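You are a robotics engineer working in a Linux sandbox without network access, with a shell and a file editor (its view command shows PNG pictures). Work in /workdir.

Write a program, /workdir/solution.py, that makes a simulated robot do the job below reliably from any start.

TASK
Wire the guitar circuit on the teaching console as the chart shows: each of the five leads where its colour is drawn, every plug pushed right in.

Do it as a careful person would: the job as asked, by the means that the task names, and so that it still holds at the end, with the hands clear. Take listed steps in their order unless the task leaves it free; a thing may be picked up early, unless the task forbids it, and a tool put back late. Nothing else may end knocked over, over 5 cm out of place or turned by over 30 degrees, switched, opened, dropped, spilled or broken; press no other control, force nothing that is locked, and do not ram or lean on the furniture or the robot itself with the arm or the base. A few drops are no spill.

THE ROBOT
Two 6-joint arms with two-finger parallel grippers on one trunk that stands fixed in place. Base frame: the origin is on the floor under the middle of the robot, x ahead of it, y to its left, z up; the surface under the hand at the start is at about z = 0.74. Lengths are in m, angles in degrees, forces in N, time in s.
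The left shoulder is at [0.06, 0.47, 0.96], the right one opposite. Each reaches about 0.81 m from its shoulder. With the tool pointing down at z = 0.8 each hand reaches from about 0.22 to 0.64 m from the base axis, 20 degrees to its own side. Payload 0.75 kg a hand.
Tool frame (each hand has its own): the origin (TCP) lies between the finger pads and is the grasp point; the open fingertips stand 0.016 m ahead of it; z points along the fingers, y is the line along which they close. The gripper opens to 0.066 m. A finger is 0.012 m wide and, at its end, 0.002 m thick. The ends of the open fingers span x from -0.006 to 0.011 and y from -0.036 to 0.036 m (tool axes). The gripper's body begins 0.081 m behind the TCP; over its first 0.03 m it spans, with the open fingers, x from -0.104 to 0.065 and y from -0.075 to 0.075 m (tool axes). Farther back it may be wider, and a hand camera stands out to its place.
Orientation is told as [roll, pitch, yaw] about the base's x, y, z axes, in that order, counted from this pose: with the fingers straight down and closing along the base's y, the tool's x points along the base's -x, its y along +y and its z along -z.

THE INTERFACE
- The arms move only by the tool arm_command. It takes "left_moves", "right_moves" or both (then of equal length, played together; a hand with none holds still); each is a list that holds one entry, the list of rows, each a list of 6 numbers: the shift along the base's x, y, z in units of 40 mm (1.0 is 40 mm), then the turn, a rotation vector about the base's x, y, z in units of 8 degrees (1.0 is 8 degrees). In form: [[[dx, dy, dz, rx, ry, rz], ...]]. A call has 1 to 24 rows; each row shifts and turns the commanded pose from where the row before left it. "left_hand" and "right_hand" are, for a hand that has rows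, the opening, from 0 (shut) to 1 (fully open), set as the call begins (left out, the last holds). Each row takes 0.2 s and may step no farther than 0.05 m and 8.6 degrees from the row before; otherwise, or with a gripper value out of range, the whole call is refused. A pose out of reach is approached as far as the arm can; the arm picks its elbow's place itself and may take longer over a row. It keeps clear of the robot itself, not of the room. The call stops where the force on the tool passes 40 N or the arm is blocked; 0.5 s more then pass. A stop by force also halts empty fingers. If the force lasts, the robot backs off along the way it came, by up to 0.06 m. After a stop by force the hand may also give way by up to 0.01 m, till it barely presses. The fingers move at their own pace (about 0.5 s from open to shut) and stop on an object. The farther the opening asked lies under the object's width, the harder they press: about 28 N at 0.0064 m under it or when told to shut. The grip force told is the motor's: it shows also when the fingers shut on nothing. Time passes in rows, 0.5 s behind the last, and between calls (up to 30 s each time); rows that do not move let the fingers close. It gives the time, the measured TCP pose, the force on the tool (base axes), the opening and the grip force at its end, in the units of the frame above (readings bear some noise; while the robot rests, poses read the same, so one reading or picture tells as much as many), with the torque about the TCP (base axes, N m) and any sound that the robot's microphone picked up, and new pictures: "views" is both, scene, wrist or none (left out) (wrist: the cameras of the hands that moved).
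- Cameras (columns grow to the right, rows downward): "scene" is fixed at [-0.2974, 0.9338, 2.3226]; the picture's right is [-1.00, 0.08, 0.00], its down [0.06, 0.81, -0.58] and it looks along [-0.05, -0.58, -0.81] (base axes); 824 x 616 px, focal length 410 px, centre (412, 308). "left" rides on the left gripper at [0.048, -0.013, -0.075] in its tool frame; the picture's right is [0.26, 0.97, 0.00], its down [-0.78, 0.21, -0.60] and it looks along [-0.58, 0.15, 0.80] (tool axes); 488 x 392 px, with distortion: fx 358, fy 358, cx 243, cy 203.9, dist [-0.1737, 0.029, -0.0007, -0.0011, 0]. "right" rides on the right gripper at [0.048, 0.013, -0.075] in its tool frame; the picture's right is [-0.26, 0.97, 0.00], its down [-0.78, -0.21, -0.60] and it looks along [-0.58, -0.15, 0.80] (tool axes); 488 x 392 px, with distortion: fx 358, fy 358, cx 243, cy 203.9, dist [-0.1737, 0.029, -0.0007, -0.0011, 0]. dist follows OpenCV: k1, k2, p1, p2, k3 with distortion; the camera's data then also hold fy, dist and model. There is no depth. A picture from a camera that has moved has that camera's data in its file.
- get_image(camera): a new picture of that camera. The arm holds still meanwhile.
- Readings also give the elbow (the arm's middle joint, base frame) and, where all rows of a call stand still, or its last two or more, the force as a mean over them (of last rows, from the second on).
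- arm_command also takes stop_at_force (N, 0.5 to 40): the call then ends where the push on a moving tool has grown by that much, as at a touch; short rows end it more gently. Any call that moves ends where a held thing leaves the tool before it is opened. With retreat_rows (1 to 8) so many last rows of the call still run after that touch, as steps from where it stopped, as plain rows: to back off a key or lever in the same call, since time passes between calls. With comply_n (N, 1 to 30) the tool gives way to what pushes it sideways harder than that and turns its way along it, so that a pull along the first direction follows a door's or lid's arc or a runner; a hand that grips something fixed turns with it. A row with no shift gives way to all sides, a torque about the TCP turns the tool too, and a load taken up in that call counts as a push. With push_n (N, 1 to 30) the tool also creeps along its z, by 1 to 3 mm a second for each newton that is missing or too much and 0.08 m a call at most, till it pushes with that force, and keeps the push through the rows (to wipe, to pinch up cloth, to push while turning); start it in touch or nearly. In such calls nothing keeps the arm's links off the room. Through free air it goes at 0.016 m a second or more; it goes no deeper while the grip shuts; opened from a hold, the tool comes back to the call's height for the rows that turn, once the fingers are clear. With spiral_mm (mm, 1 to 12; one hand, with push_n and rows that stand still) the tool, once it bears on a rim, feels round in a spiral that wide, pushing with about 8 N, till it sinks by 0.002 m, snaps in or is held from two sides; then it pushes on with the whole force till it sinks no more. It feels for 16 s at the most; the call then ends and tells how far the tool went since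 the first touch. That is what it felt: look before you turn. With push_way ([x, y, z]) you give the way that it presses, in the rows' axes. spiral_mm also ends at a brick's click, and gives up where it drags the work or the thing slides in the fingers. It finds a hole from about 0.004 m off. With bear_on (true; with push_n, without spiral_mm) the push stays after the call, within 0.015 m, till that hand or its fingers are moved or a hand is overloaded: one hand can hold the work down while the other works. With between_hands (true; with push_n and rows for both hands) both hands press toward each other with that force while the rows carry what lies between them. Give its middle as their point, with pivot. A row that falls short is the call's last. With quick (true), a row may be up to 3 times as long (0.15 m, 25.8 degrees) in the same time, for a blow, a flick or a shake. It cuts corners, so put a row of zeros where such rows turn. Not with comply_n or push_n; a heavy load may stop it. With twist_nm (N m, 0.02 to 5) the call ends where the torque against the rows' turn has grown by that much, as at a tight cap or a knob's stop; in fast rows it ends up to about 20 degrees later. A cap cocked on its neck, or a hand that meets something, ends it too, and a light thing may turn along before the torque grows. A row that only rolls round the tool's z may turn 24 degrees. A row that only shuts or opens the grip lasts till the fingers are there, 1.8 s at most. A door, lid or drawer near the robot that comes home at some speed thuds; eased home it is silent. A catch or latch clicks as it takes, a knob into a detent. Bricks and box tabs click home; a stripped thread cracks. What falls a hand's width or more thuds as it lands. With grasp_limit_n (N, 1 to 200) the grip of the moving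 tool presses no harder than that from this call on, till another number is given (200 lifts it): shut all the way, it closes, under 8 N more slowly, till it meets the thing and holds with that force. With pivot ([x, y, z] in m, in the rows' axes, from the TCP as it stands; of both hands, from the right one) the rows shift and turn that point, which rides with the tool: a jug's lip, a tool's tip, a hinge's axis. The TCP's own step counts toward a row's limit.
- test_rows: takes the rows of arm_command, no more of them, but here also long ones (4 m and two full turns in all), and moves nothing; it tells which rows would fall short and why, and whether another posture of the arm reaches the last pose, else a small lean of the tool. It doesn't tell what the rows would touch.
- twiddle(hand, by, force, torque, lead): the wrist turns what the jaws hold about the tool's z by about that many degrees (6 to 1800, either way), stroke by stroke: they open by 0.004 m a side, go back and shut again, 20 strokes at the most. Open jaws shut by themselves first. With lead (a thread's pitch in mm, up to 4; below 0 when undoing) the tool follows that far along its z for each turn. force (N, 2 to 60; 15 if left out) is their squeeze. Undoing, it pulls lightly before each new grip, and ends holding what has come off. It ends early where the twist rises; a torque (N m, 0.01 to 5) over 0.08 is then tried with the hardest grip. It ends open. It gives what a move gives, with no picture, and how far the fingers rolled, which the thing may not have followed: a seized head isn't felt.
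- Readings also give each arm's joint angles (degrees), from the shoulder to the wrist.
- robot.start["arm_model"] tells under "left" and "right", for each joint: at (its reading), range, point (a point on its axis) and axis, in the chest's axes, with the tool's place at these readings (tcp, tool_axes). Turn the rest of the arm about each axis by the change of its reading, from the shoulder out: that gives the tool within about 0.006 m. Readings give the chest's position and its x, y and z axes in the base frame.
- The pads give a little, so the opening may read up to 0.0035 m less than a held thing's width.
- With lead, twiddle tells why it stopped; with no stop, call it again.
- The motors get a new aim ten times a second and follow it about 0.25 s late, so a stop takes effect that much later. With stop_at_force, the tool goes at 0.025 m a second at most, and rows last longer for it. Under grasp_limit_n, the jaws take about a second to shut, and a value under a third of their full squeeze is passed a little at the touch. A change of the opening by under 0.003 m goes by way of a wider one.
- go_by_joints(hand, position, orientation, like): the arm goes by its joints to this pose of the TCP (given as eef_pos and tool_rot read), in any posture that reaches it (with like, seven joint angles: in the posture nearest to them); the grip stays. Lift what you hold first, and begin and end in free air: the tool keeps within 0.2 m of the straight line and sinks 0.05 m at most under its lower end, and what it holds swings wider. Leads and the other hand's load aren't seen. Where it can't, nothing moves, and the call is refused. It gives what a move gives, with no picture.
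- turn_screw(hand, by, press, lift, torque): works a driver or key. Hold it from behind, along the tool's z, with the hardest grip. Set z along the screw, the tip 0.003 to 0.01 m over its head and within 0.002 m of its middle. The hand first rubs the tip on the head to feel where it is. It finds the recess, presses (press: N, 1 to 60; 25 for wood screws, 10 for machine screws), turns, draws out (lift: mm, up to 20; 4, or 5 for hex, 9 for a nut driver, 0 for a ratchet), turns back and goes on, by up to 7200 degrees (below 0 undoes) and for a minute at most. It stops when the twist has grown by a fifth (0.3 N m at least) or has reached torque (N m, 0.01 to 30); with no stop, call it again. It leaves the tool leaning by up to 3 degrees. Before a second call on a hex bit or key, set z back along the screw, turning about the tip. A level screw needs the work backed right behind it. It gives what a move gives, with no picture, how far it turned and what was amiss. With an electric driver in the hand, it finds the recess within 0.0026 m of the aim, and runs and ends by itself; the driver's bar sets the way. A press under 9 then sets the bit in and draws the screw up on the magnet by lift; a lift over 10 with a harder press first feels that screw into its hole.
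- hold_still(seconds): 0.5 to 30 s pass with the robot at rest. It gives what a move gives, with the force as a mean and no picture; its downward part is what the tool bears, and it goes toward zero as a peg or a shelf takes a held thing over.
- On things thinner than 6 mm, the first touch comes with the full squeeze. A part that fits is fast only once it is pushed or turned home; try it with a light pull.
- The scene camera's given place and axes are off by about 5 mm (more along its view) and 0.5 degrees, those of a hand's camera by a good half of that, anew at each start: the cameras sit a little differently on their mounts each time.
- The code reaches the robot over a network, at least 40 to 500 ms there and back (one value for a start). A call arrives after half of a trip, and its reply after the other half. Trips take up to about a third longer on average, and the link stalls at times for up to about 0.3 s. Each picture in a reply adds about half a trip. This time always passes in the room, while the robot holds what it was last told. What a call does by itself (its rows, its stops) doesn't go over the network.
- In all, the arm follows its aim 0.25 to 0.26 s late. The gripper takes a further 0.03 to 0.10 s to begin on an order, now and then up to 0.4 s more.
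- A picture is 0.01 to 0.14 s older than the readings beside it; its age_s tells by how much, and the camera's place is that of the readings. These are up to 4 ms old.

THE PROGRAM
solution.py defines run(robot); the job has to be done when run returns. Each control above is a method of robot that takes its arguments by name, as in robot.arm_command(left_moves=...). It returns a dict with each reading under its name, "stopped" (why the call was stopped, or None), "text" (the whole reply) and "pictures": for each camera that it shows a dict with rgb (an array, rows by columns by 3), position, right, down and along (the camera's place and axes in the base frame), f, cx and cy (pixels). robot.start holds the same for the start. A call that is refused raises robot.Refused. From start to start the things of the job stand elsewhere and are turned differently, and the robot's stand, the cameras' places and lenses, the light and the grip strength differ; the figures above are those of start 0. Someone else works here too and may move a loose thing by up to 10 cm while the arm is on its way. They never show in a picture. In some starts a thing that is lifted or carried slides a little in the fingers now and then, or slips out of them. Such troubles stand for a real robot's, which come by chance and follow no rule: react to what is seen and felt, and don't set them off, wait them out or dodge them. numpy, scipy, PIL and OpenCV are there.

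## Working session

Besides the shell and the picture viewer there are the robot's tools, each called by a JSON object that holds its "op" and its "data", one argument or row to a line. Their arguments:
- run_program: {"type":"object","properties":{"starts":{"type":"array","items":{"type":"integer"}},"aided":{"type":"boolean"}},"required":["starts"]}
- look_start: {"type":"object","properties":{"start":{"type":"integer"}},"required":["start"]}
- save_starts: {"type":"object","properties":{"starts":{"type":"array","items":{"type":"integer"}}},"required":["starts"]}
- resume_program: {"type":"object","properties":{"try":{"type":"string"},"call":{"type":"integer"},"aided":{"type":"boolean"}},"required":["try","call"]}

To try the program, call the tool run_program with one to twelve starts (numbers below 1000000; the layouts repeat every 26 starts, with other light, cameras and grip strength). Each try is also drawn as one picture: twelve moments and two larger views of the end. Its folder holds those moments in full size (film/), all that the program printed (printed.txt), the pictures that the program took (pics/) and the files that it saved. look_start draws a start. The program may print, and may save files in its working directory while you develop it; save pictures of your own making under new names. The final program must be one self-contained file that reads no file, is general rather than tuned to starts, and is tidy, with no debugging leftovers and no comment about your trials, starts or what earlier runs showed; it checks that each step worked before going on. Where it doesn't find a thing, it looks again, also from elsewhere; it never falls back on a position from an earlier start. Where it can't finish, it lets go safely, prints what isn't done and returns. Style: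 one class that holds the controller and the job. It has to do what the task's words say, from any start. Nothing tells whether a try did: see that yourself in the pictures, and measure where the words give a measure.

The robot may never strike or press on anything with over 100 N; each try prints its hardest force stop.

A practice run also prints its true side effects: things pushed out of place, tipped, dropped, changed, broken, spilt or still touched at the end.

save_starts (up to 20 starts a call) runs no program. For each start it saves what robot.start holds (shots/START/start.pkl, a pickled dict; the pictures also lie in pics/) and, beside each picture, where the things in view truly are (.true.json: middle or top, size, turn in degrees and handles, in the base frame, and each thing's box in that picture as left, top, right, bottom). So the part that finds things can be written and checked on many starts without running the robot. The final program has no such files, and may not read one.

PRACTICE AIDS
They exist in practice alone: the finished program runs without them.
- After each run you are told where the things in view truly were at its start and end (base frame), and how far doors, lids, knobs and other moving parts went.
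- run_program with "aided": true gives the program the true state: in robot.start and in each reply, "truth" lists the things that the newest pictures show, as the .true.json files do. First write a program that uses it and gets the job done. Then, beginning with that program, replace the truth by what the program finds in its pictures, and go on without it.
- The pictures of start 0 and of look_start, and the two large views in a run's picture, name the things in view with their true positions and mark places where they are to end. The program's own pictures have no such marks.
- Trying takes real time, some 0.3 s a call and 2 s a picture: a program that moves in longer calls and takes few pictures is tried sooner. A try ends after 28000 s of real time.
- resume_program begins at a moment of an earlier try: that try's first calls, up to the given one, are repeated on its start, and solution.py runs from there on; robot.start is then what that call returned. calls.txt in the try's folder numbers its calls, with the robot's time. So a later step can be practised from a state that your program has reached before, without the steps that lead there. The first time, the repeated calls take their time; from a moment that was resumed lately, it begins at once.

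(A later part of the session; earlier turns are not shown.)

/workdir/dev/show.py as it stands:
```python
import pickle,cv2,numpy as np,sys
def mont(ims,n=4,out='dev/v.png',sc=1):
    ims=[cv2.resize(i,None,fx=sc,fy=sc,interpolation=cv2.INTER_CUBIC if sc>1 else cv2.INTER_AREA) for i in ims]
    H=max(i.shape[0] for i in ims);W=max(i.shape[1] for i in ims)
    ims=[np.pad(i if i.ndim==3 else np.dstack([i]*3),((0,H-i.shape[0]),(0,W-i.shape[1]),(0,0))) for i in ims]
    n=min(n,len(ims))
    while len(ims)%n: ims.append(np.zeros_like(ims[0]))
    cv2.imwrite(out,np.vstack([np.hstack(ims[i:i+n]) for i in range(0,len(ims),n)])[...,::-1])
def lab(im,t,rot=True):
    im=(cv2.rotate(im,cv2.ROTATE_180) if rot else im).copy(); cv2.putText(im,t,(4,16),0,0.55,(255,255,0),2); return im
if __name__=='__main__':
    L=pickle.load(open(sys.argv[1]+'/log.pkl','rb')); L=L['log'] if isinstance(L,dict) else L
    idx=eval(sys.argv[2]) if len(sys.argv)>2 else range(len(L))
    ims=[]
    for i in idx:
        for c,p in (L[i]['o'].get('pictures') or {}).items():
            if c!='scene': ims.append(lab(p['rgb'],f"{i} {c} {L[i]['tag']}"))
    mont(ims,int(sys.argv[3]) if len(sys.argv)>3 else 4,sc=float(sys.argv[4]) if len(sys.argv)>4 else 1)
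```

```bash
cd /workdir; cat src/m_controller.py; cat dev/logw.py dev/s2.py dev/common.py
```

```text
# ---------------------------------------------------------------- the controller and the job

class Failed(Exception):
    """A step did not work; the text says which."""


def tool_axes(heading=0.0, lean=LEAN, roll=0.0):
    """Tool axes with the fingers leaning forward along a heading, rolled about that heading."""
    return turn(heading * EZ) @ turn(roll * EX) @ turn(-lean * EY) @ TOOL_DOWN


def picture_view(picture):
    axes = np.c_[picture["right"], picture["down"], picture["along"]]
    return Record(rgb=picture["rgb"], rot=Rotation.from_matrix(axes).as_matrix(),
                  pos=np.array(picture["position"]), dist=np.array(picture["dist"], float),
                  focal=np.array([picture["f"], picture["fy"]]),
                  centre=np.array([picture["cx"], picture["cy"]]))


def placed(thing, pos, rot):
    """A view or plug, given in a frame with this pose, in the frame's parent."""
    return Record(**{**vars(thing), "pos": pos + rot @ thing.pos, "rot": rot @ thing.rot})


def relative(thing, pos, rot):
    """A view or plug in the frame with this pose."""
    return placed(thing, -rot.T @ pos, rot.T)


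def arm_model(start, name):
    model, chest = start["arm_model"][name], np.array(start["chest position"])
    axes = Rotation.from_matrix(np.transpose(start["chest axes"])).as_matrix()
    return Record(axes=unit(np.array(model["axis"])[JOINTS]) @ axes.T,
                  points=np.array(model["point"])[JOINTS] @ axes.T + chest,
                  q0=np.array(model["at"])[JOINTS] * DEG, limits=np.array(model["range"])[JOINTS] * DEG,
                  pos=axes @ model["tcp"] + chest,
                  rot=axes @ Rotation.from_matrix(np.transpose(model["tool_axes"])).as_matrix())


class Wiring:
    """Moves the arms, keeps track of where they truly are, and wires the console."""

    def __init__(self, robot):
        self.robot = robot
        self.arms = [Record(name=name, side=side, model=arm_model(robot.start, name),
                            offsets=slice(4 + 6 * i, 10 + 6 * i), located=False, plug=None,
                            play=np.c_[np.zeros(6), JOINT_PLAY], mounts=[],
                            play_spread=np.eye(2) * (JOINT_PLAY[:, None, None] * [0.5, 0.25]) ** 2)
                     for i, (name, side) in enumerate(SIDE.items())]
        # The console's place and heading in the base frame, then each arm's joint offsets.
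        self.belief = np.r_[0.5, 0, BENCH_Z, np.zeros(13)]
        self.spread = np.diag(np.r_[0.3, 0.3, 0.003, 4 * DEG, JOINT_DOUBT, JOINT_DOUBT] ** 2)
        self.seated = {}
        self.read(robot.start)
        for arm in self.arms:
            arm.aim = arm.q
            arm.camera = relative(picture_view(robot.start["pictures"][arm.name]),
                                  *forward(arm.model, arm.q)[:2])
            self.calibrate(arm)

    # ------------------------------------------------------------ where the hands are

    def read(self, reply):
        self.reply = reply
        for arm in self.arms:
            rot = Rotation.from_euler("xyz", reply[f"{arm.name}_tool_rot"], degrees=True).as_matrix()
            angles = np.array(reply[f"{arm.name}_joint angles"])[JOINTS] * DEG
            arm.q = inverse(arm.model, np.array(reply[f"{arm.name}_eef_pos"]), rot @ TOOL_DOWN, angles)[0]
            arm.force = np.array(reply[f"{arm.name}_force"])
            arm.width = reply[f"{arm.name}_width"]

    def pose(self, arm):
        """The tool's true position and axes in the console's frame."""
        pos, rot, _ = forward(arm.model, arm.q + self.belief[arm.offsets])
        back = turn(-self.belief[3] * EZ)
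        return back @ (pos - self.belief[:3]), back @ rot

    def joints_for(self, arm, pos, rot, near):
        """Joint readings at which the tool truly has a pose, and whether the arm gets there."""
        ahead, offsets = turn(self.belief[3] * EZ), self.belief[arm.offsets]
        q, reached = inverse(arm.model, self.belief[:3] + ahead @ pos, ahead @ rot, near + offsets)
        return q - offsets, reached

    def sensitivity(self, arm):
        """How the tool turns and shifts in the console's frame as the belief changes."""
        back, jacobian = turn(-self.belief[3] * EZ), forward(arm.model, arm.q + self.belief[arm.offsets])[2]
        slopes = np.zeros((6, len(self.belief)))
        slopes[3:, :3] = -back
        slopes[:, 3] = -np.r_[EZ, np.cross(EZ, self.pose(arm)[0])]
        slopes[:, arm.offsets] = np.vstack([back @ jacobian[3:], back @ jacobian[:3]])
        return slopes

    def calibrate(self, arm):
        """Fit the camera's place on its mount to the open fingers in the newest picture."""
        view = Record(**{**vars(arm.camera), "rgb": self.reply["pictures"][arm.name]["rgb"]})
        pos, share = fit_mount(view, arm.width)
        if share > 0.5:
            arm.mounts.append(pos)
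            arm.camera.pos = np.median(arm.mounts, axis=0)

    def view(self, arm):
        """The hand's newest picture in the console's frame, with the pixels its fingers hide."""
        view = Record(**{**vars(arm.camera), "rgb": self.reply["pictures"][arm.name]["rgb"]})
        view.hidden = finger_mask(view, arm.width)
        return placed(view, *self.pose(arm))

    def locate(self, arm):
        """Find the console anywhere in the newest picture, and so the hand's place before it."""
        view = self.view(arm)
        found = find_console(placed(view, self.belief[:3], turn(self.belief[3] * EZ)), view.hidden)
        if found is None:
            return False
        if not any(each.located for each in self.arms):
            self.belief[:2] += (view.pos - found.pos)[:2]
            view = self.view(arm)
        rot = found.rot @ view.rot.T
        lever = self.pose(arm)[0] - view.pos
        twist = np.r_[turn_between(view.rot, found.rot), found.pos + rot @ lever - view.pos - lever]
        slopes = self.sensitivity(arm)
        noise = np.diag([1.5 * DEG] * 3 + [0.006] * 3) ** 2
        gain = self.spread @ slopes.T @ np.linalg.inv(slopes @ self.spread @ slopes.T + noise)
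        self.belief += gain @ twist
        self.spread -= gain @ slopes @ self.spread
        arm.located = True
        return True

    def align(self, arm):
        """Correct the belief by the socket face in the newest picture; tells whether it was seen."""
        view, slopes = self.view(arm), self.sensitivity(arm)
        before = slopes @ self.spread @ slopes.T + PICTURE_NOISE
        fit = align_face(view, view.hidden, self.pose(arm)[0], before)
        if fit:
            gain = self.spread @ slopes.T @ np.linalg.inv(before)
            self.belief += gain @ fit.twist
            self.spread -= gain @ (before - fit.spread) @ gain.T
        return fit is not None

    # ------------------------------------------------------------ moving

    def command(self, arm, aims, **options):
        """Lead the commanded pose through these joint angles, then let the arm come to rest."""
        rows, (pos, rot, _) = [], forward(arm.model, arm.aim)
        for aim in aims:
            next_pos, next_rot, _ = forward(arm.model, aim)
            row = np.r_[(next_pos - pos) / 0.04, turn_between(rot, next_rot) / (8 * DEG)]
            parts = int(max(length(row[:3]), length(row[3:]))) + 1
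            rows += [(row / parts).tolist()] * parts
            pos, rot = next_pos, next_rot
        rows.append([0.0] * 6)
        before = arm.q
        for first in range(0, len(rows), MOST_ROWS):
            last = options if first + MOST_ROWS >= len(rows) else {**options, "views": "none"}
            self.read(self.robot.arm_command(**{f"{arm.name}_moves": [rows[first:first + MOST_ROWS]]}, **last))
            if self.reply["stopped"] or "out of reach" in self.reply["text"]:
                arm.aim = arm.q
                raise Failed(f"the {arm.name} arm was stopped")
        arm.aim = aims[-1]
        travel = length(arm.q - before)
        self.spread[arm.offsets, arm.offsets] += np.diag(JOINT_DRIFT ** 2 * (travel + 0.02))
        arm.play_spread[:, 0, 0] += PLAY_DRIFT ** 2 * (travel + 0.005)

    def move(self, arm, pos, rot, opening=None, look=False, pace=0.03):
        """Go straight to a pose, leading each joint by its play; with look, take a picture there."""
        start, start_rot = self.pose(arm)
        swing = turn_between(start_rot, rot)
        steps = int(max(length(pos - start) / pace, length(swing) / (6 * DEG))) + 1
        q, lead, aims, before = arm.q, arm.aim - arm.q, [], arm.q
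        for share in np.arange(1, steps + 1) / steps:
            goal, reached = self.joints_for(arm, start + share * (pos - start), turn(share * swing) @ start_rot, q)
            if not reached:
                raise Failed(f"the {arm.name} arm cannot reach its goal")
            way = np.clip((goal - q) * steps / (0.08 * DEG), -1, 1)
            lead = lead + np.abs(way) * (arm.play[:, 0] + np.sign(way) * arm.play[:, 1] - lead)
            q = goal
            aims.append(q + lead)
        options = {} if opening is None else {f"{arm.name}_hand": opening / FULL_OPENING}
        self.command(arm, aims, views="wrist" if look else "none", **options)
        self.learn_play(arm, np.sign(way) * (np.sign(way) * (arm.q - before) > 0.1 * DEG))

    def learn_play(self, arm, ways):
        """Update each joint's dead band (middle, half width) from how far it trails its aim."""
        for band, spread, lead, way in zip(arm.play, arm.play_spread, arm.aim - arm.q, ways):
            if abs(lead - band[0]) > band[1] and not way:
                way = np.sign(lead - band[0])
            if way:
                slope = np.array([1, way])
                gain = spread @ slope / (slope @ spread @ slope + (0.05 * DEG) ** 2)
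                band += gain * (lead - slope @ band)
                spread -= np.outer(gain, slope @ spread)
        arm.play[:, 1] = np.clip(arm.play[:, 1], 0.3 * JOINT_PLAY, 2 * JOINT_PLAY)


import pickle, time, copy
np.set_printoptions(suppress=True, precision=2, linewidth=200)
LOG = []
class Spy:
    def __init__(s, robot): s.r = robot; s.start = robot.start; s.Refused = robot.Refused; s.job = None
    def __getattr__(s, name):
        f = getattr(s.r, name)
        def g(**k):
            import sys
            fr = sys._getframe(1); tags = []
            while fr and fr.f_code.co_name != 'run': tags.append(f"{fr.f_code.co_name}:{fr.f_lineno}"); fr = fr.f_back
            j = s.job; pre = None
            if j is not None and LOG: LOG[-1]['post'] = snap(j)
            o = f(**k); LOG.append(dict(call=name, k=k, o=dict(o), tags=tags[::-1], h='left' if 'left_moves' in k or k.get('camera') == 'left' else 'right', tag=tags[min(2, len(tags) - 1)] if tags else '', notes=[])); return o
        return g
def snap(j):
    return dict(belief=j.belief.copy(), spread=j.spread.copy(), seated=dict(j.seated), arms=[dict(q=a.q.copy(), aim=a.aim.copy(), play=a.play.copy(), cam=a.camera.pos.copy(), camrot=a.camera.rot.copy(), pose=j.pose(a), plug=a.plug and dict(vars(a.plug))) for a in j.arms])
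def note(*a):
    if LOG: LOG[-1]['notes'].append(a)
def save(spy):
    if spy.job is not None and LOG: LOG[-1]['post'] = snap(spy.job)
    pickle.dump(dict(start=dict(spy.start), log=LOG), open('log.pkl', 'wb'))
def run(robot):
    spy = Spy(robot); t0=time.time()
    try:
        j = spy.job = Wiring(spy)
        def park(a): j.move(a, np.array([0.27, a.side*0.36, 0.99]) - j.belief[:3], tool_axes(0, 10*DEG),pace=.04)
        L,R = j.arms
        if not j.locate(L): print('L?',j.locate(R))
        else: j.align(L)
        park(R)
        for a in j.arms:
            for y,x,z,hd,ln in((0.18,-0.27,0.30,-14,14),(0.07,-0.16,0.27,-14,66)):
                try: j.move(a, np.array([x, a.side*y, z]), tool_axes(a.side*hd*DEG, ln*DEG), look=True,pace=.04)
                except Failed as e: print(e,y); continue
                j.calibrate(a)
                if not a.located: print('loc', j.locate(a), end=' ')
                if ln<60: print(int(j.align(a)), end=' ')
            if a is L: park(a)
        print(j.belief[:3]*1000, round(time.time()-t0))
    finally: save(spy)
import sys,pickle,json,time,glob
sys.path.insert(0,'/workdir/dev')
for f in sorted(glob.glob('/workdir/src/*.py')): exec(compile(open(f).read(),f,'exec'))
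from show import mont,lab
np.set_printoptions(suppress=True,precision=2,linewidth=200)
def toolR(rpy): return Rotation.from_euler('xyz',rpy,degrees=True).as_matrix()@TOOL_DOWN
def mkview(P): return Record(rgb=P['rgb'],rot=Rotation.from_matrix(np.c_[P['right'],P['down'],P['along']]).as_matrix(),pos=np.array(P['position']),focal=np.array([P['f'],P['fy']]),centre=np.array([P['cx'],P['cy']]),dist=np.array(P['dist'],float))
def toolview(o,h):
    v=mkview(o['pictures'][h]); Rt=toolR(o[h+'_tool_rot']); v.pos=Rt.T@(v.pos-o[h+'_eef_pos']); v.rot=Rt.T@v.rot; return v
def shot(s): return pickle.load(open(f'/workdir/shots/{s}/start.pkl','rb'))
def load(run): return pickle.load(open(f'/workdir/runs/{run}/log.pkl','rb'))
def logview(e,h=None):
    h=h or e['h']; a=e['post']['arms'][h=='right']; v=mkview(e['o']['pictures'][h]); v.pos=a['cam']; v.rot=a['camrot']; v.hidden=finger_mask(v,e['o'][h+'_width']); return placed(v,*a['pose'])
def draw(v,plugs,sc=2,text=True):
    im=cv2.resize(v.rgb,None,fx=sc,fy=sc,interpolation=cv2.INTER_CUBIC)
    for p in plugs:
        for q in project(v,plug_outline(v,p)[0]): cv2.circle(im,tuple(((q+.5)*sc-.5).round().astype(int)),1,(255,0,255),-1)
    return im
def tplugs(T,org):
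    return [(t['name'][:-5],np.array(t['centre'])-org,t['yaw']+90,t) for t in T if t['name'].endswith(' plug') and t['name'][:-5] in TINTS]
```

```bash
cd /workdir; cat src/b_console.py src/c_plugs.py
```

```text
# ---------------------------------------------------------------- the console

FACE_STEP = 0.0005
FACE_POINTS = grid(0, np.arange(620, -621, -1) * FACE_STEP,
                   np.arange(140, -9, -1) * FACE_STEP).swapaxes(0, 1)


def arc(u, v, radius_u, radius_v, start=0, end=360):
    angles = np.linspace(start, end, 24) * DEG
    return list(zip(u + radius_u * np.cos(angles), v + radius_v * np.sin(angles)))


def label_strokes(label):
    """A label's pen strokes, in millimetres to the right of and above its socket."""
    low, high = 12.0, 23.0

    def stem(u):
        return [(u, low - 2), (u, high + 2)]

    def letter_n(u):
        return [stem(u), [(u + 0.4, high - 0.3), (u + 6.9, low + 0.3)], stem(u + 7.3)]

    letter_u = [(-2.75, high + 2), *arc(0.9, 16.15, 3.65, 3.35, 180, 360), (4.55, high + 2)]
    return {"OUT": [arc(-11.15, 17.5, 4.4, 4.7), letter_u,
                    [(7.95, 22.15), (15.45, 22.15)], [(11.65, 22.15), (11.65, low - 2)]],
            "IN": [stem(-6.05), *letter_n(-1.65)],
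            "N": letter_n(-4.1),
            "B": [stem(-3.9), [(-3.9, 22.15), *arc(0.7, 19.95, 2.4, 2.2, 90, -90), (-3.9, 17.75)],
                  [(-3.9, 17.55), *arc(0.9, 15.2, 2.8, 2.35, 90, -90), (-3.9, 12.85)]]}[label]


@lru_cache
def face_drawing():
    """The light marks of the socket face, sampled at FACE_POINTS."""
    fine = 5
    image = np.zeros(np.multiply(FACE_POINTS.shape[:2], fine), np.uint8)
    scale = fine * MM / FACE_STEP

    def place(socket, points):
        corner = (FACE_POINTS[0, 0] - SOCKETS[socket])[1:] / MM
        return (corner + np.multiply(points, [1, -1])) * scale + (fine - 1) / 2

    def draw(socket, points, width, shade):
        line = (place(socket, points) * 16).round().astype(np.int32)
        cv2.polylines(image, [line], False, shade, round(width * scale), cv2.LINE_8, 4)

    for socket, label in enumerate(LABELS):
        for stroke in label_strokes(label):
            draw(socket, stroke, 2.0, 255)
    top, bottom = place(0, [(0, 23.15), (0, 11.85)])[:, 1].round().astype(int)
    image[:top] = image[bottom + 1:] = 0
    for first, last in FRAMES:
        left, right = -20.7, 20.9 + (last - first) * SOCKET_PITCH / MM
        corners = [(right, 21.6), (left, 21.6), (left, -21.8), (right, -21.8)]
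        outline = sum((arc(*corner, 5, 5, 90 * i, 90 * i + 90) for i, corner in enumerate(corners)), [])
        draw(first, outline + outline[:1], 0.7, 255)
    for socket in range(len(SOCKETS)):
        for radius, shade in ((7.25, 215), (3.85, 0)):
            centre = (place(socket, (0, 0)) * 16).round().astype(int)
            cv2.circle(image, tuple(centre), round(radius * scale * 16), shade, -1, cv2.LINE_8, 4)
    return cv2.resize(image, FACE_POINTS.shape[1::-1], interpolation=cv2.INTER_AREA) / np.float32(255)


def face_picture(view, hidden):
    """The face seen square on: its light marks, where it is in sight, and those columns."""
    in_sight = (~hidden).astype(np.float32)
    columns = np.flatnonzero(sample(in_sight, project(view, FACE_POINTS[10::20, ::10])).max(0) > 0.5)
    if len(columns) < 2:
        return None
    span = slice(max(10 * columns[0] - 40, 0), 10 * columns[-1] + 40)
    points = FACE_POINTS[:, span]
    pixels = project(view, points)
    grey = sample(view.rgb.min(-1).astype(np.float32), pixels)
    marks = cv2.morphologyEx(blur(grey, 0.6), cv2.MORPH_TOPHAT, np.ones((23, 23), np.uint8))
    inside = (np.abs(points[..., 1]) < 0.285) & (np.abs(points[..., 2] - SOCKET_Z) < 0.029)
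    seen = (sample(in_sight, pixels) > 0.99) & inside
    return Record(marks=marks, seen=seen, points=points, pixels=pixels, span=span)


def match_sockets(view, hidden, reach):
    """The sockets found within reach of where the view expects them, and their pixels."""
    face = face_picture(view, hidden)
    if face is None:
        return [], []
    margin = round(reach / FACE_STEP)
    marks = np.pad(blur(face.marks * face.seen, 1.5), margin + 40)
    seen = np.pad(face.seen, margin + 40)
    drawing = blur(face_drawing(), 2.0)
    found, pixels = [], []
    for index, socket in enumerate(SOCKETS):
        col, row = ((FACE_POINTS[0, 0] - socket)[1:] / FACE_STEP).round().astype(int)
        if not face.span.start <= col < face.span.start + face.seen.shape[1]:
            continue
        patch = drawing[row - 52:row + 22, col - 38:col + 39]
        top, left = row - 12, col - face.span.start + 2
        window = np.s_[top:top + 74 + 2 * margin, left:left + 77 + 2 * margin]
        if seen[window].mean() < 0.1:
            continue
        scores = cv2.matchTemplate(marks[window], patch, cv2.TM_CCOEFF_NORMED)
        _, score, _, (right, down) = cv2.minMaxLoc(scores)
        if score > 0.62:
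            found.append(index)
            pixels.append(project(view, socket - np.array([0, right - margin, down - margin]) * FACE_STEP))
    return found, pixels


def fit_points(view, points, pixels, pivot, spread, noise=1.0):
    """The twist of the camera, held in by its spread, that puts the points on their pixels."""
    twist = np.zeros(6)
    for scale in (100, 30, 10, 5, 3, 3):
        here, slopes = pixel_jacobian(moved(view, twist, pivot), points, pivot + twist[3:])
        errors = pixels - here
        weights = np.repeat(1 / (1 + (length(errors) / scale / noise) ** 2), 2) / noise ** 2
        rows, prior = -slopes.reshape(-1, 6), np.linalg.inv(spread)
        twist += np.linalg.solve(rows.T * weights @ rows + prior,
                                 rows.T * weights @ errors.ravel() - prior @ twist)
    return twist


def face_likeness(face):
    """Correlation of a face picture with the drawing, and the marked area (mm2) that is in sight."""
    if face is None or face.seen.sum() < 400:
        return 0.0, 0.0
    drawing = face_drawing()[:, face.span]
    pair = np.cov(blur(face.marks, 1.5)[face.seen], blur(drawing, 2.0)[face.seen])
    area = drawing[face.seen].sum() * (FACE_STEP / MM) ** 2
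    return pair[0, 1] / np.sqrt(pair[0, 0] * pair[1, 1] + 1e-9), area


def face_equations(view, face, pivot, sigma):
    """Normal equations for the camera twist that lays the picture's marks on the drawing's."""
    seen = face.seen.astype(np.float32)
    middle = face.points[face.seen].mean(0)
    pixel_size = MM / length(project(view, middle + np.eye(3)[1:] * MM) - project(view, middle))
    softness = np.hypot(0.9 * pixel_size / FACE_STEP, 0.6)
    drawing = cv2.GaussianBlur(face_drawing()[:, face.span], (0, 0), softness[0], sigmaY=softness[1])
    drawing, marks = blur(drawing, sigma), blur(face.marks, sigma)
    trust = np.clip(4 * blur(seen, 1.5 * sigma) - 3, 0, 1) * seen

    # Shadows dim the marks, so their brightness is fitted place by place.
    def mean(image):
        return cv2.boxFilter(image * trust, -1, (41, 41)) / (cv2.boxFilter(trust, -1, (41, 41)) + 1e-3)

    marks, plain = marks - mean(marks), drawing - mean(drawing)
    overall = max((marks * plain * trust).sum() / ((plain * plain * trust).sum() + 1e-6), 5)
    gain = (mean(marks * plain) + 0.002 * overall) / (mean(plain * plain) + 0.002)
    errors = marks / np.clip(gain, 0.5 * overall, 1.6 * overall) - plain
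    weights = trust / (1 + blur(errors * errors, 3) / 0.09 ** 2) ** 2
    down, right = np.gradient(drawing, FACE_STEP)
    used = (weights > 0.02) & (np.hypot(down, right) > 8)
    points, sight = face.points[used], face.points[used] - view.pos
    slopes = -np.c_[np.zeros(used.sum()), right[used], down[used]]
    slopes[:, 0] = -(slopes * sight).sum(1) / sight[:, 0]
    rows = np.c_[np.cross(points - pivot, slopes), slopes]
    weights = weights[used] / (0.25 ** 2 * (sigma ** 2 + softness.prod()) * 4)
    return rows.T * weights @ rows, rows.T * weights @ errors[used]


def align_face(view, hidden, pivot, spread):
    """Twist of the camera that fits the socket face, and its new spread; None if none fits."""
    prior = np.linalg.inv(spread)
    distance = length(SOCKETS - view.pos).min()
    doubt = np.sqrt(np.trace(spread[:3, :3])) * distance + np.sqrt(np.trace(spread[3:, 3:]))
    found, pixels = match_sockets(view, hidden, np.clip(2 * doubt, 0.006, 0.022))
    twist = np.zeros(6)
    if found:
        twist = fit_points(view, SOCKETS[found], np.array(pixels), pivot, spread, noise=1.5)
    for sigma in (4, 3, 2, 1.5, 1, 1):
        trial = moved(view, twist, pivot)
        face = face_picture(trial, hidden)
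        if face_likeness(face)[1] < 60:
            return None
        information, pull = face_equations(trial, face, pivot + twist[3:], sigma)
        twist += np.linalg.solve(information + prior, pull - prior @ twist)
    likeness = face_likeness(face_picture(moved(view, twist, pivot), hidden))[0]
    if likeness < 0.5 or twist @ prior @ twist > 150:
        return None
    return Record(twist=twist, spread=np.linalg.inv(information + prior), likeness=likeness)


def ring_row(view, hidden):
    """Pixels of the longest row of socket rings and their steps along it; the view is in base axes."""
    step, best = 0.0007, ([], [])
    heights = np.arange(0.12, -0.06, -step) + BENCH_Z
    for ahead in (0.48, 0.55, 0.63):
        points = grid(ahead, np.arange(0.45, -0.45, -step) + view.pos[1], heights).swapaxes(0, 1)
        pixels = project(view, points)
        grey = sample(view.rgb.min(-1).astype(np.float32), pixels)
        radius = np.hypot(*np.mgrid[-15:16, -15:16]) * step / MM
        ring = blur((np.abs(radius - 5.5) < 1.7).astype(np.float32), 1.2)
        scores = np.pad(cv2.matchTemplate(grey, ring, cv2.TM_CCOEFF_NORMED), 15)
        scores *= (sample((~hidden).astype(np.float32), pixels) > 0.9) & (blur(grey, 4) > 15)
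        peaks = (scores > 0.8) & (scores == ndimage.maximum_filter(scores, 21))
        spots, quality = points[peaks], scores[peaks]
        for first, second in product(spots, spots):
            pitch = second - first
            if not (0.04 < -pitch[1] < 0.075 and abs(pitch[2]) < 0.012):
                continue
            steps = (spots - first) @ pitch / (pitch @ pitch)
            aside = length(spots - first - steps[:, None] * pitch)
            fits = (aside < 0.003) & (np.abs(steps - steps.round()) < 0.2) & (np.abs(steps) < 5)
            if quality[fits].sum() > sum(best[0]):
                best = quality[fits], (pixels[peaks][fits], steps[fits].round().astype(int))
    return best[1] if len(best[0]) >= 2 else None


def find_console(view, hidden):
    """The same view in the console's frame, from a view in base axes; None if that is unclear."""
    row = ring_row(view, hidden)
    if row is None:
        return None
    pixels, steps = row
    steps = steps - steps.min()
    if steps.max() >= len(SOCKETS):
        return None
    origin = on_level(view, pixels, BENCH_Z + SOCKET_Z).mean(0) - SOCKETS[steps].mean(0)
    guess = moved(view, np.r_[0, 0, 0, -origin], view.pos)
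    spread = np.diag([4 * DEG, 4 * DEG, 20 * DEG, 0.1, 0.1, 0.012]) ** 2
    guess = moved(guess, fit_points(guess, SOCKETS[steps], pixels, guess.pos, spread), guess.pos)
    spread = np.diag([2 * DEG] * 3 + [0.008] * 3) ** 2
    ranked = []
    for first in range(len(SOCKETS) - steps.max()):
        trial = moved(guess, np.r_[0, 0, 0, SOCKETS[first] - SOCKETS[0]], guess.pos)
        fit = align_face(trial, hidden, trial.pos, spread)
        if fit:
            trial = moved(trial, fit.twist, trial.pos)
            ranked.append((fit.likeness - 0.5 * dark_beyond_ends(trial, hidden), trial))
    ranked.sort(key=lambda entry: -entry[0])
    if not ranked or ranked[0][0] < 0.7 or (len(ranked) > 1 and ranked[0][0] - ranked[1][0] < 0.06):
        return None
    return ranked[0][1]


def dark_beyond_ends(view, hidden):
    """How far the places of the wooden end caps fail to look like wood, from 0 to 1."""
    worst = 0.0
    for side in (1, -1):
        pixels = project(view, grid(0, side * np.linspace(0.297, 0.300, 3), np.linspace(0.015, 0.05, 8)))
        seen = sample((~hidden).astype(np.float32), pixels) > 0.9
        red, _, blue = sample(view.rgb.astype(np.float32), pixels)[seen].T
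        if seen.sum() > 8:
            worst = max(worst, np.mean(red < 1.4 * blue))
    return worst



# ---------------------------------------------------------------- the plugs

# Each lead's tint: the logarithms of red over green and blue over green, less those of the bench.
TINTS = {"red": (1.0, 0.12), "yellow": (0.09, -1.0), "blue": (-0.55, 0.8), "green": (-0.77, -0.37),
         "white": (-0.08, 0.2)}


def section(x, half_width, corner):
    """Points round a rounded square across a plug; the measures are in millimetres."""
    angles = (np.linspace(0, 90, 5) + np.arange(0, 360, 90)[:, None]).ravel() * DEG
    centres = np.repeat([[1, 1], [-1, 1], [-1, -1], [1, -1]], 5, axis=0) * (half_width - corner)
    return np.c_[np.full(20, x), centres + corner * np.c_[np.cos(angles), np.sin(angles)]] * MM


# A plug's convex parts from tail to tip.
CABLE, SLEEVE, BARREL, PIN = range(4)
PLUG_PARTS = [np.vstack([section(*measures) for measures in part]) for part in (
    [(-32, 3.0, 3.0), (-23, 2.4, 2.4)],
    [(-23, 3.1, 3.1), (-13, 4.7, 4.7)],
    [(-13, 5.75, 2.0), (-12.5, 6.25, 2.5), (12.5, 6.25, 2.5), (13, 5.75, 2.0)],
    [(13, 3.1, 3.1), (42.3, 3.1, 3.1), (45, 0.4, 0.4)])]
# Places along a plug where its cable shows the lead's colour, and where its pin does not.
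ENDS = np.array([[-28, -32, -36], [28, 32, 36]]) * MM


def ramp(values, start, end):
    return np.clip((values - start) / (end - start), 0, 1).astype(np.float32)


def log_colours(rgb):
    """Red over green, blue over green and brightness, as logarithms."""
    red, green, blue = np.moveaxis(np.log(rgb + np.float32(6)), -1, 0)
    return np.stack([red - green, blue - green, (red + green + blue) / 3], -1)


def colour_maps(view):
    """How much each pixel looks like each lead, or black, judged against the bench."""
    rgb = blur(view.rgb.astype(np.float32), 0.7)
    pixels = np.stack(np.meshgrid(np.arange(4, rgb.shape[1], 8), np.arange(4, rgb.shape[0], 8)), -1)
    x, y, _ = np.moveaxis(on_level(view, pixels, 0), -1, 0)
    on_bench = (x < -0.005) & (x > -0.42) & (y > -0.28) & (y < 0.45) & ~view.hidden[4::8, 4::8]
    bench = np.median(rgb[4::8, 4::8][on_bench if on_bench.sum() > 30 else ~view.hidden[4::8, 4::8]], axis=0)
    logs = log_colours(rgb) - log_colours(bench)
    maps = {"rgb": rgb, "black": ramp(rgb.max(-1) / bench.max(), 0.7, 0.22)}
    for colour, tint in TINTS.items():
        tint = np.float32(tint)
        share = logs[..., :2] @ tint / (tint @ tint)
        aside = length(logs[..., :2] - share[..., None] * tint)
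        if colour == "white":
            maps[colour] = (ramp(share, 0.25, 0.75) * ramp(share, 2.4, 1.8) * ramp(aside, 0.16, 0.09)
                            * ramp(logs[..., 2], -0.7, -0.15))
        else:
            low, high = (0.55, 0.8) if colour == "blue" else (0.2, 0.7)
            maps[colour] = (ramp(share, low, high) * ramp(aside - 0.25 * share * length(tint), 0.2, 0.08)
                            * ramp(logs[..., 2], -2.0, -1.6))
    return maps


def plug_hulls(view, plug):
    """For each part of a plug: the points that make its outline in the view, and their pixels."""
    hulls = []
    for part in PLUG_PARTS:
        points = plug.pos + part @ plug.rot.T
        pixels = project(view, points).astype(np.float32)
        order = cv2.convexHull(pixels, returnPoints=False)[:, 0]
        hulls.append((points[order], pixels[order]))
    return hulls


def plug_mask(view, plugs, margin):
    """Pixels that the plugs cover, widened by a margin."""
    mask = np.zeros(view.rgb.shape[:2], np.uint8)
    for plug in plugs:
        if (plug.pos - view.pos) @ view.rot[:, 2] > 0.04:
            for _, pixels in plug_hulls(view, plug):
                cv2.fillConvexPoly(mask, pixels.round().astype(np.int32), 1)
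    return cv2.dilate(mask, disc(margin)) > 0


def plug_outline(view, plug):
    """The visible outline of sleeve, barrel and pin: points, outward normals and part numbers."""
    hulls = plug_hulls(view, plug)
    from_behind = (plug.pos - view.pos) @ plug.rot[:, 0] > 0
    points, normals, parts = [], [], []
    for part, count in ((SLEEVE, 28), (BARREL, 56), (PIN, 36)):
        corners, pixels = (np.vstack([each, each[:1]]) for each in hulls[part])
        sides = np.diff(pixels, axis=0)
        way = np.r_[0, np.cumsum(length(sides))]
        stations = (np.arange(count) + 0.5) * way[-1] / count
        side = np.searchsorted(way, stations) - 1
        share = ((stations - way[side]) / length(sides[side]))[:, None]
        spots = pixels[side] + share * sides[side]
        visible = np.ones(count, bool)
        for other in {part - 1 if from_behind else part + 1, CABLE} & set(range(4)):
            visible &= [cv2.pointPolygonTest(hulls[other][1], tuple(spot), True) < -0.7 for spot in spots]
        points.append((corners[side] + share * (corners[side + 1] - corners[side]))[visible])
        normals.append((unit(sides[side])[:, ::-1] * [1, -1])[visible])
        parts += [part] * visible.sum()
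    return np.vstack(points), np.vstack(normals), np.array(parts)


def outline_contrast(view, maps, plug, shifts=np.zeros((1, 2))):
    """How well barrel and sleeve stand out along the outline, for each shift of it in pixels."""
    points, normals, parts = plug_outline(view, plug)
    pixels = project(view, points) + shifts[:, None]
    step = normals * max(1.5, 0.0015 * view.focal[0] / length(plug.pos - view.pos))
    in_sight = sample((~view.hidden).astype(np.float32), pixels - step)
    scores = []
    for part, image in ((BARREL, maps[plug.colour]), (SLEEVE, maps["black"])):
        contrast = (sample(image, pixels - step) - sample(image, pixels + step, outside=1)) * in_sight
        scores.append(contrast[:, parts == part].sum(1) / max((parts == part).sum(), 6))
    return scores


def search_plug(view, maps, trials, reach):
    """The trial plug that fits best when shifted by up to reach, with that shift in pixels."""
    reach = reach * view.focal[0] / length(trials[0].pos - view.pos)
    shifts = np.array(list(product(np.linspace(-reach, reach, 15), repeat=2)))
    scores = np.array([np.dot([1, 0.7], outline_contrast(view, maps, trial, shifts)) for trial in trials])
    best, shift = np.unravel_index(scores.argmax(), scores.shape)
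    return trials[best], shifts[shift]


def fit_plug(view, maps, guess, spread, start=None):
    """The plug moved onto its edges in the picture; spread tells how it may turn and shift."""
    start = start or guess
    twist = np.r_[turn_between(guess.rot, start.rot), start.pos - guess.pos]
    prior, in_sight = np.linalg.inv(spread), (~view.hidden).astype(np.float32)
    scale = view.focal[0] * MM / length(guess.pos - view.pos)
    for reach in np.maximum(scale * np.array([2.5, 2, 1.5, 1, 0.7, 0.7]), 2):
        plug = moved(guess, twist, guess.pos)
        points, normals, parts = plug_outline(view, plug)
        pixels, slopes = pixel_jacobian(view, points, plug.pos)
        offsets, trust = np.zeros((2, len(points)))
        for part, name, least in ((BARREL, plug.colour, 0.1), (SLEEVE, "black", 0.1), (PIN, "rgb", 14)):
            own = parts == part
            if own.any():
                offsets[own], strength = nearest_edges(maps[name], pixels[own], normals[own], reach,
                                                       falling=part != PIN)
                trust[own] = ramp(strength, 0.5 * least, 1.5 * least)
        trust *= sample(in_sight, pixels + normals * offsets[:, None]) > 0.99
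        rows, step = np.einsum("ni,nij->nj", normals, slopes), np.zeros(6)
        for _ in range(4):
            weights = trust / (1 + ((offsets - rows @ step) * 3 / reach) ** 2) / 1.2 ** 2
            information = rows.T * weights @ rows + prior
            step = np.linalg.solve(information, rows.T * weights @ offsets - prior @ twist)
        twist += step
    plug = moved(guess, twist, guess.pos)
    plug.spread = np.linalg.inv(information)
    plug.barrel, plug.sleeve = (score[0] for score in outline_contrast(view, maps, plug))
    cable, pin = sample(maps[plug.colour], project(view, plug.pos + ENDS[..., None] * plug.rot[:, 0])).mean(1)
    plug.score = plug.barrel + plug.sleeve + 0.5 * (cable - pin)
    return plug


def own_spread(rot, degrees, millimetres):
    """Spread of a twist whose sizes are given about and along a thing's own axes."""
    axes = np.kron(np.eye(2), rot)
    return axes @ np.diag(np.r_[np.multiply(degrees, DEG), np.multiply(millimetres, MM)] ** 2) @ axes.T


def lying_plug(colour, x, y, heading):
    return Record(colour=colour, pos=np.array([x, y, PLUG_RADIUS]), rot=turn(heading * EZ))


def heading_of(plug):
    return np.arctan2(plug.rot[1, 0], plug.rot[0, 0])


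def loose_plugs(view, maps, colours=tuple(TINTS), around=(-0.22, 0), reach=(0.22, 0.55)):
    """The plugs that lie on the bench within reach of a place."""
    step = 0.0015
    points = grid(*(np.arange(middle - half, middle + half, step) for middle, half in zip(around, reach)),
                  PLUG_RADIUS)
    pixels = project(view, points)
    usable = (sample((~view.hidden).astype(np.float32), pixels) * (points[..., 0] < -0.004)
              * (length(points - view.pos) < min(0.62, 4.5 * view.pos[2])))
    found = []
    for colour in colours:
        tinted = sample(maps[colour], pixels)
        filled = blur(cv2.blur(tinted * usable.astype(np.float32), (9, 9)) - cv2.blur(tinted, (31, 31)), 2)
        peaks = np.argwhere((filled > 0.3) & (filled == ndimage.maximum_filter(filled, 13)))
        for row, col in sorted(peaks, key=lambda peak: -filled[tuple(peak)])[:12]:
            trials = [lying_plug(colour, *points[row, col, :2], heading * DEG) for heading in range(0, 360, 20)]
            plug, shift = search_plug(view, maps, trials, 0.008)
            place = on_level(view, project(view, plug.pos) + shift, PLUG_RADIUS)[:2]
            for heading in heading_of(plug) + np.array([0, np.pi]):
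                plug = lying_plug(colour, *place, heading)
                plug = fit_plug(view, maps, plug, own_spread(plug.rot, (3, 1, 15), (4, 4, 0.3)))
                if plug.barrel > 0.42 and plug.sleeve > 0.2:
                    found.append(plug)
    return distinct(found)


def distinct(plugs):
    """The plugs, best seen first, less those that are only a second sighting of another."""
    kept = []
    for plug in sorted(plugs, key=lambda plug: -plug.score):
        if all(length(plug.pos - other.pos) > (0.017 if other.colour == plug.colour else 0.008)
               for other in kept):
            kept.append(plug)
    return kept
```

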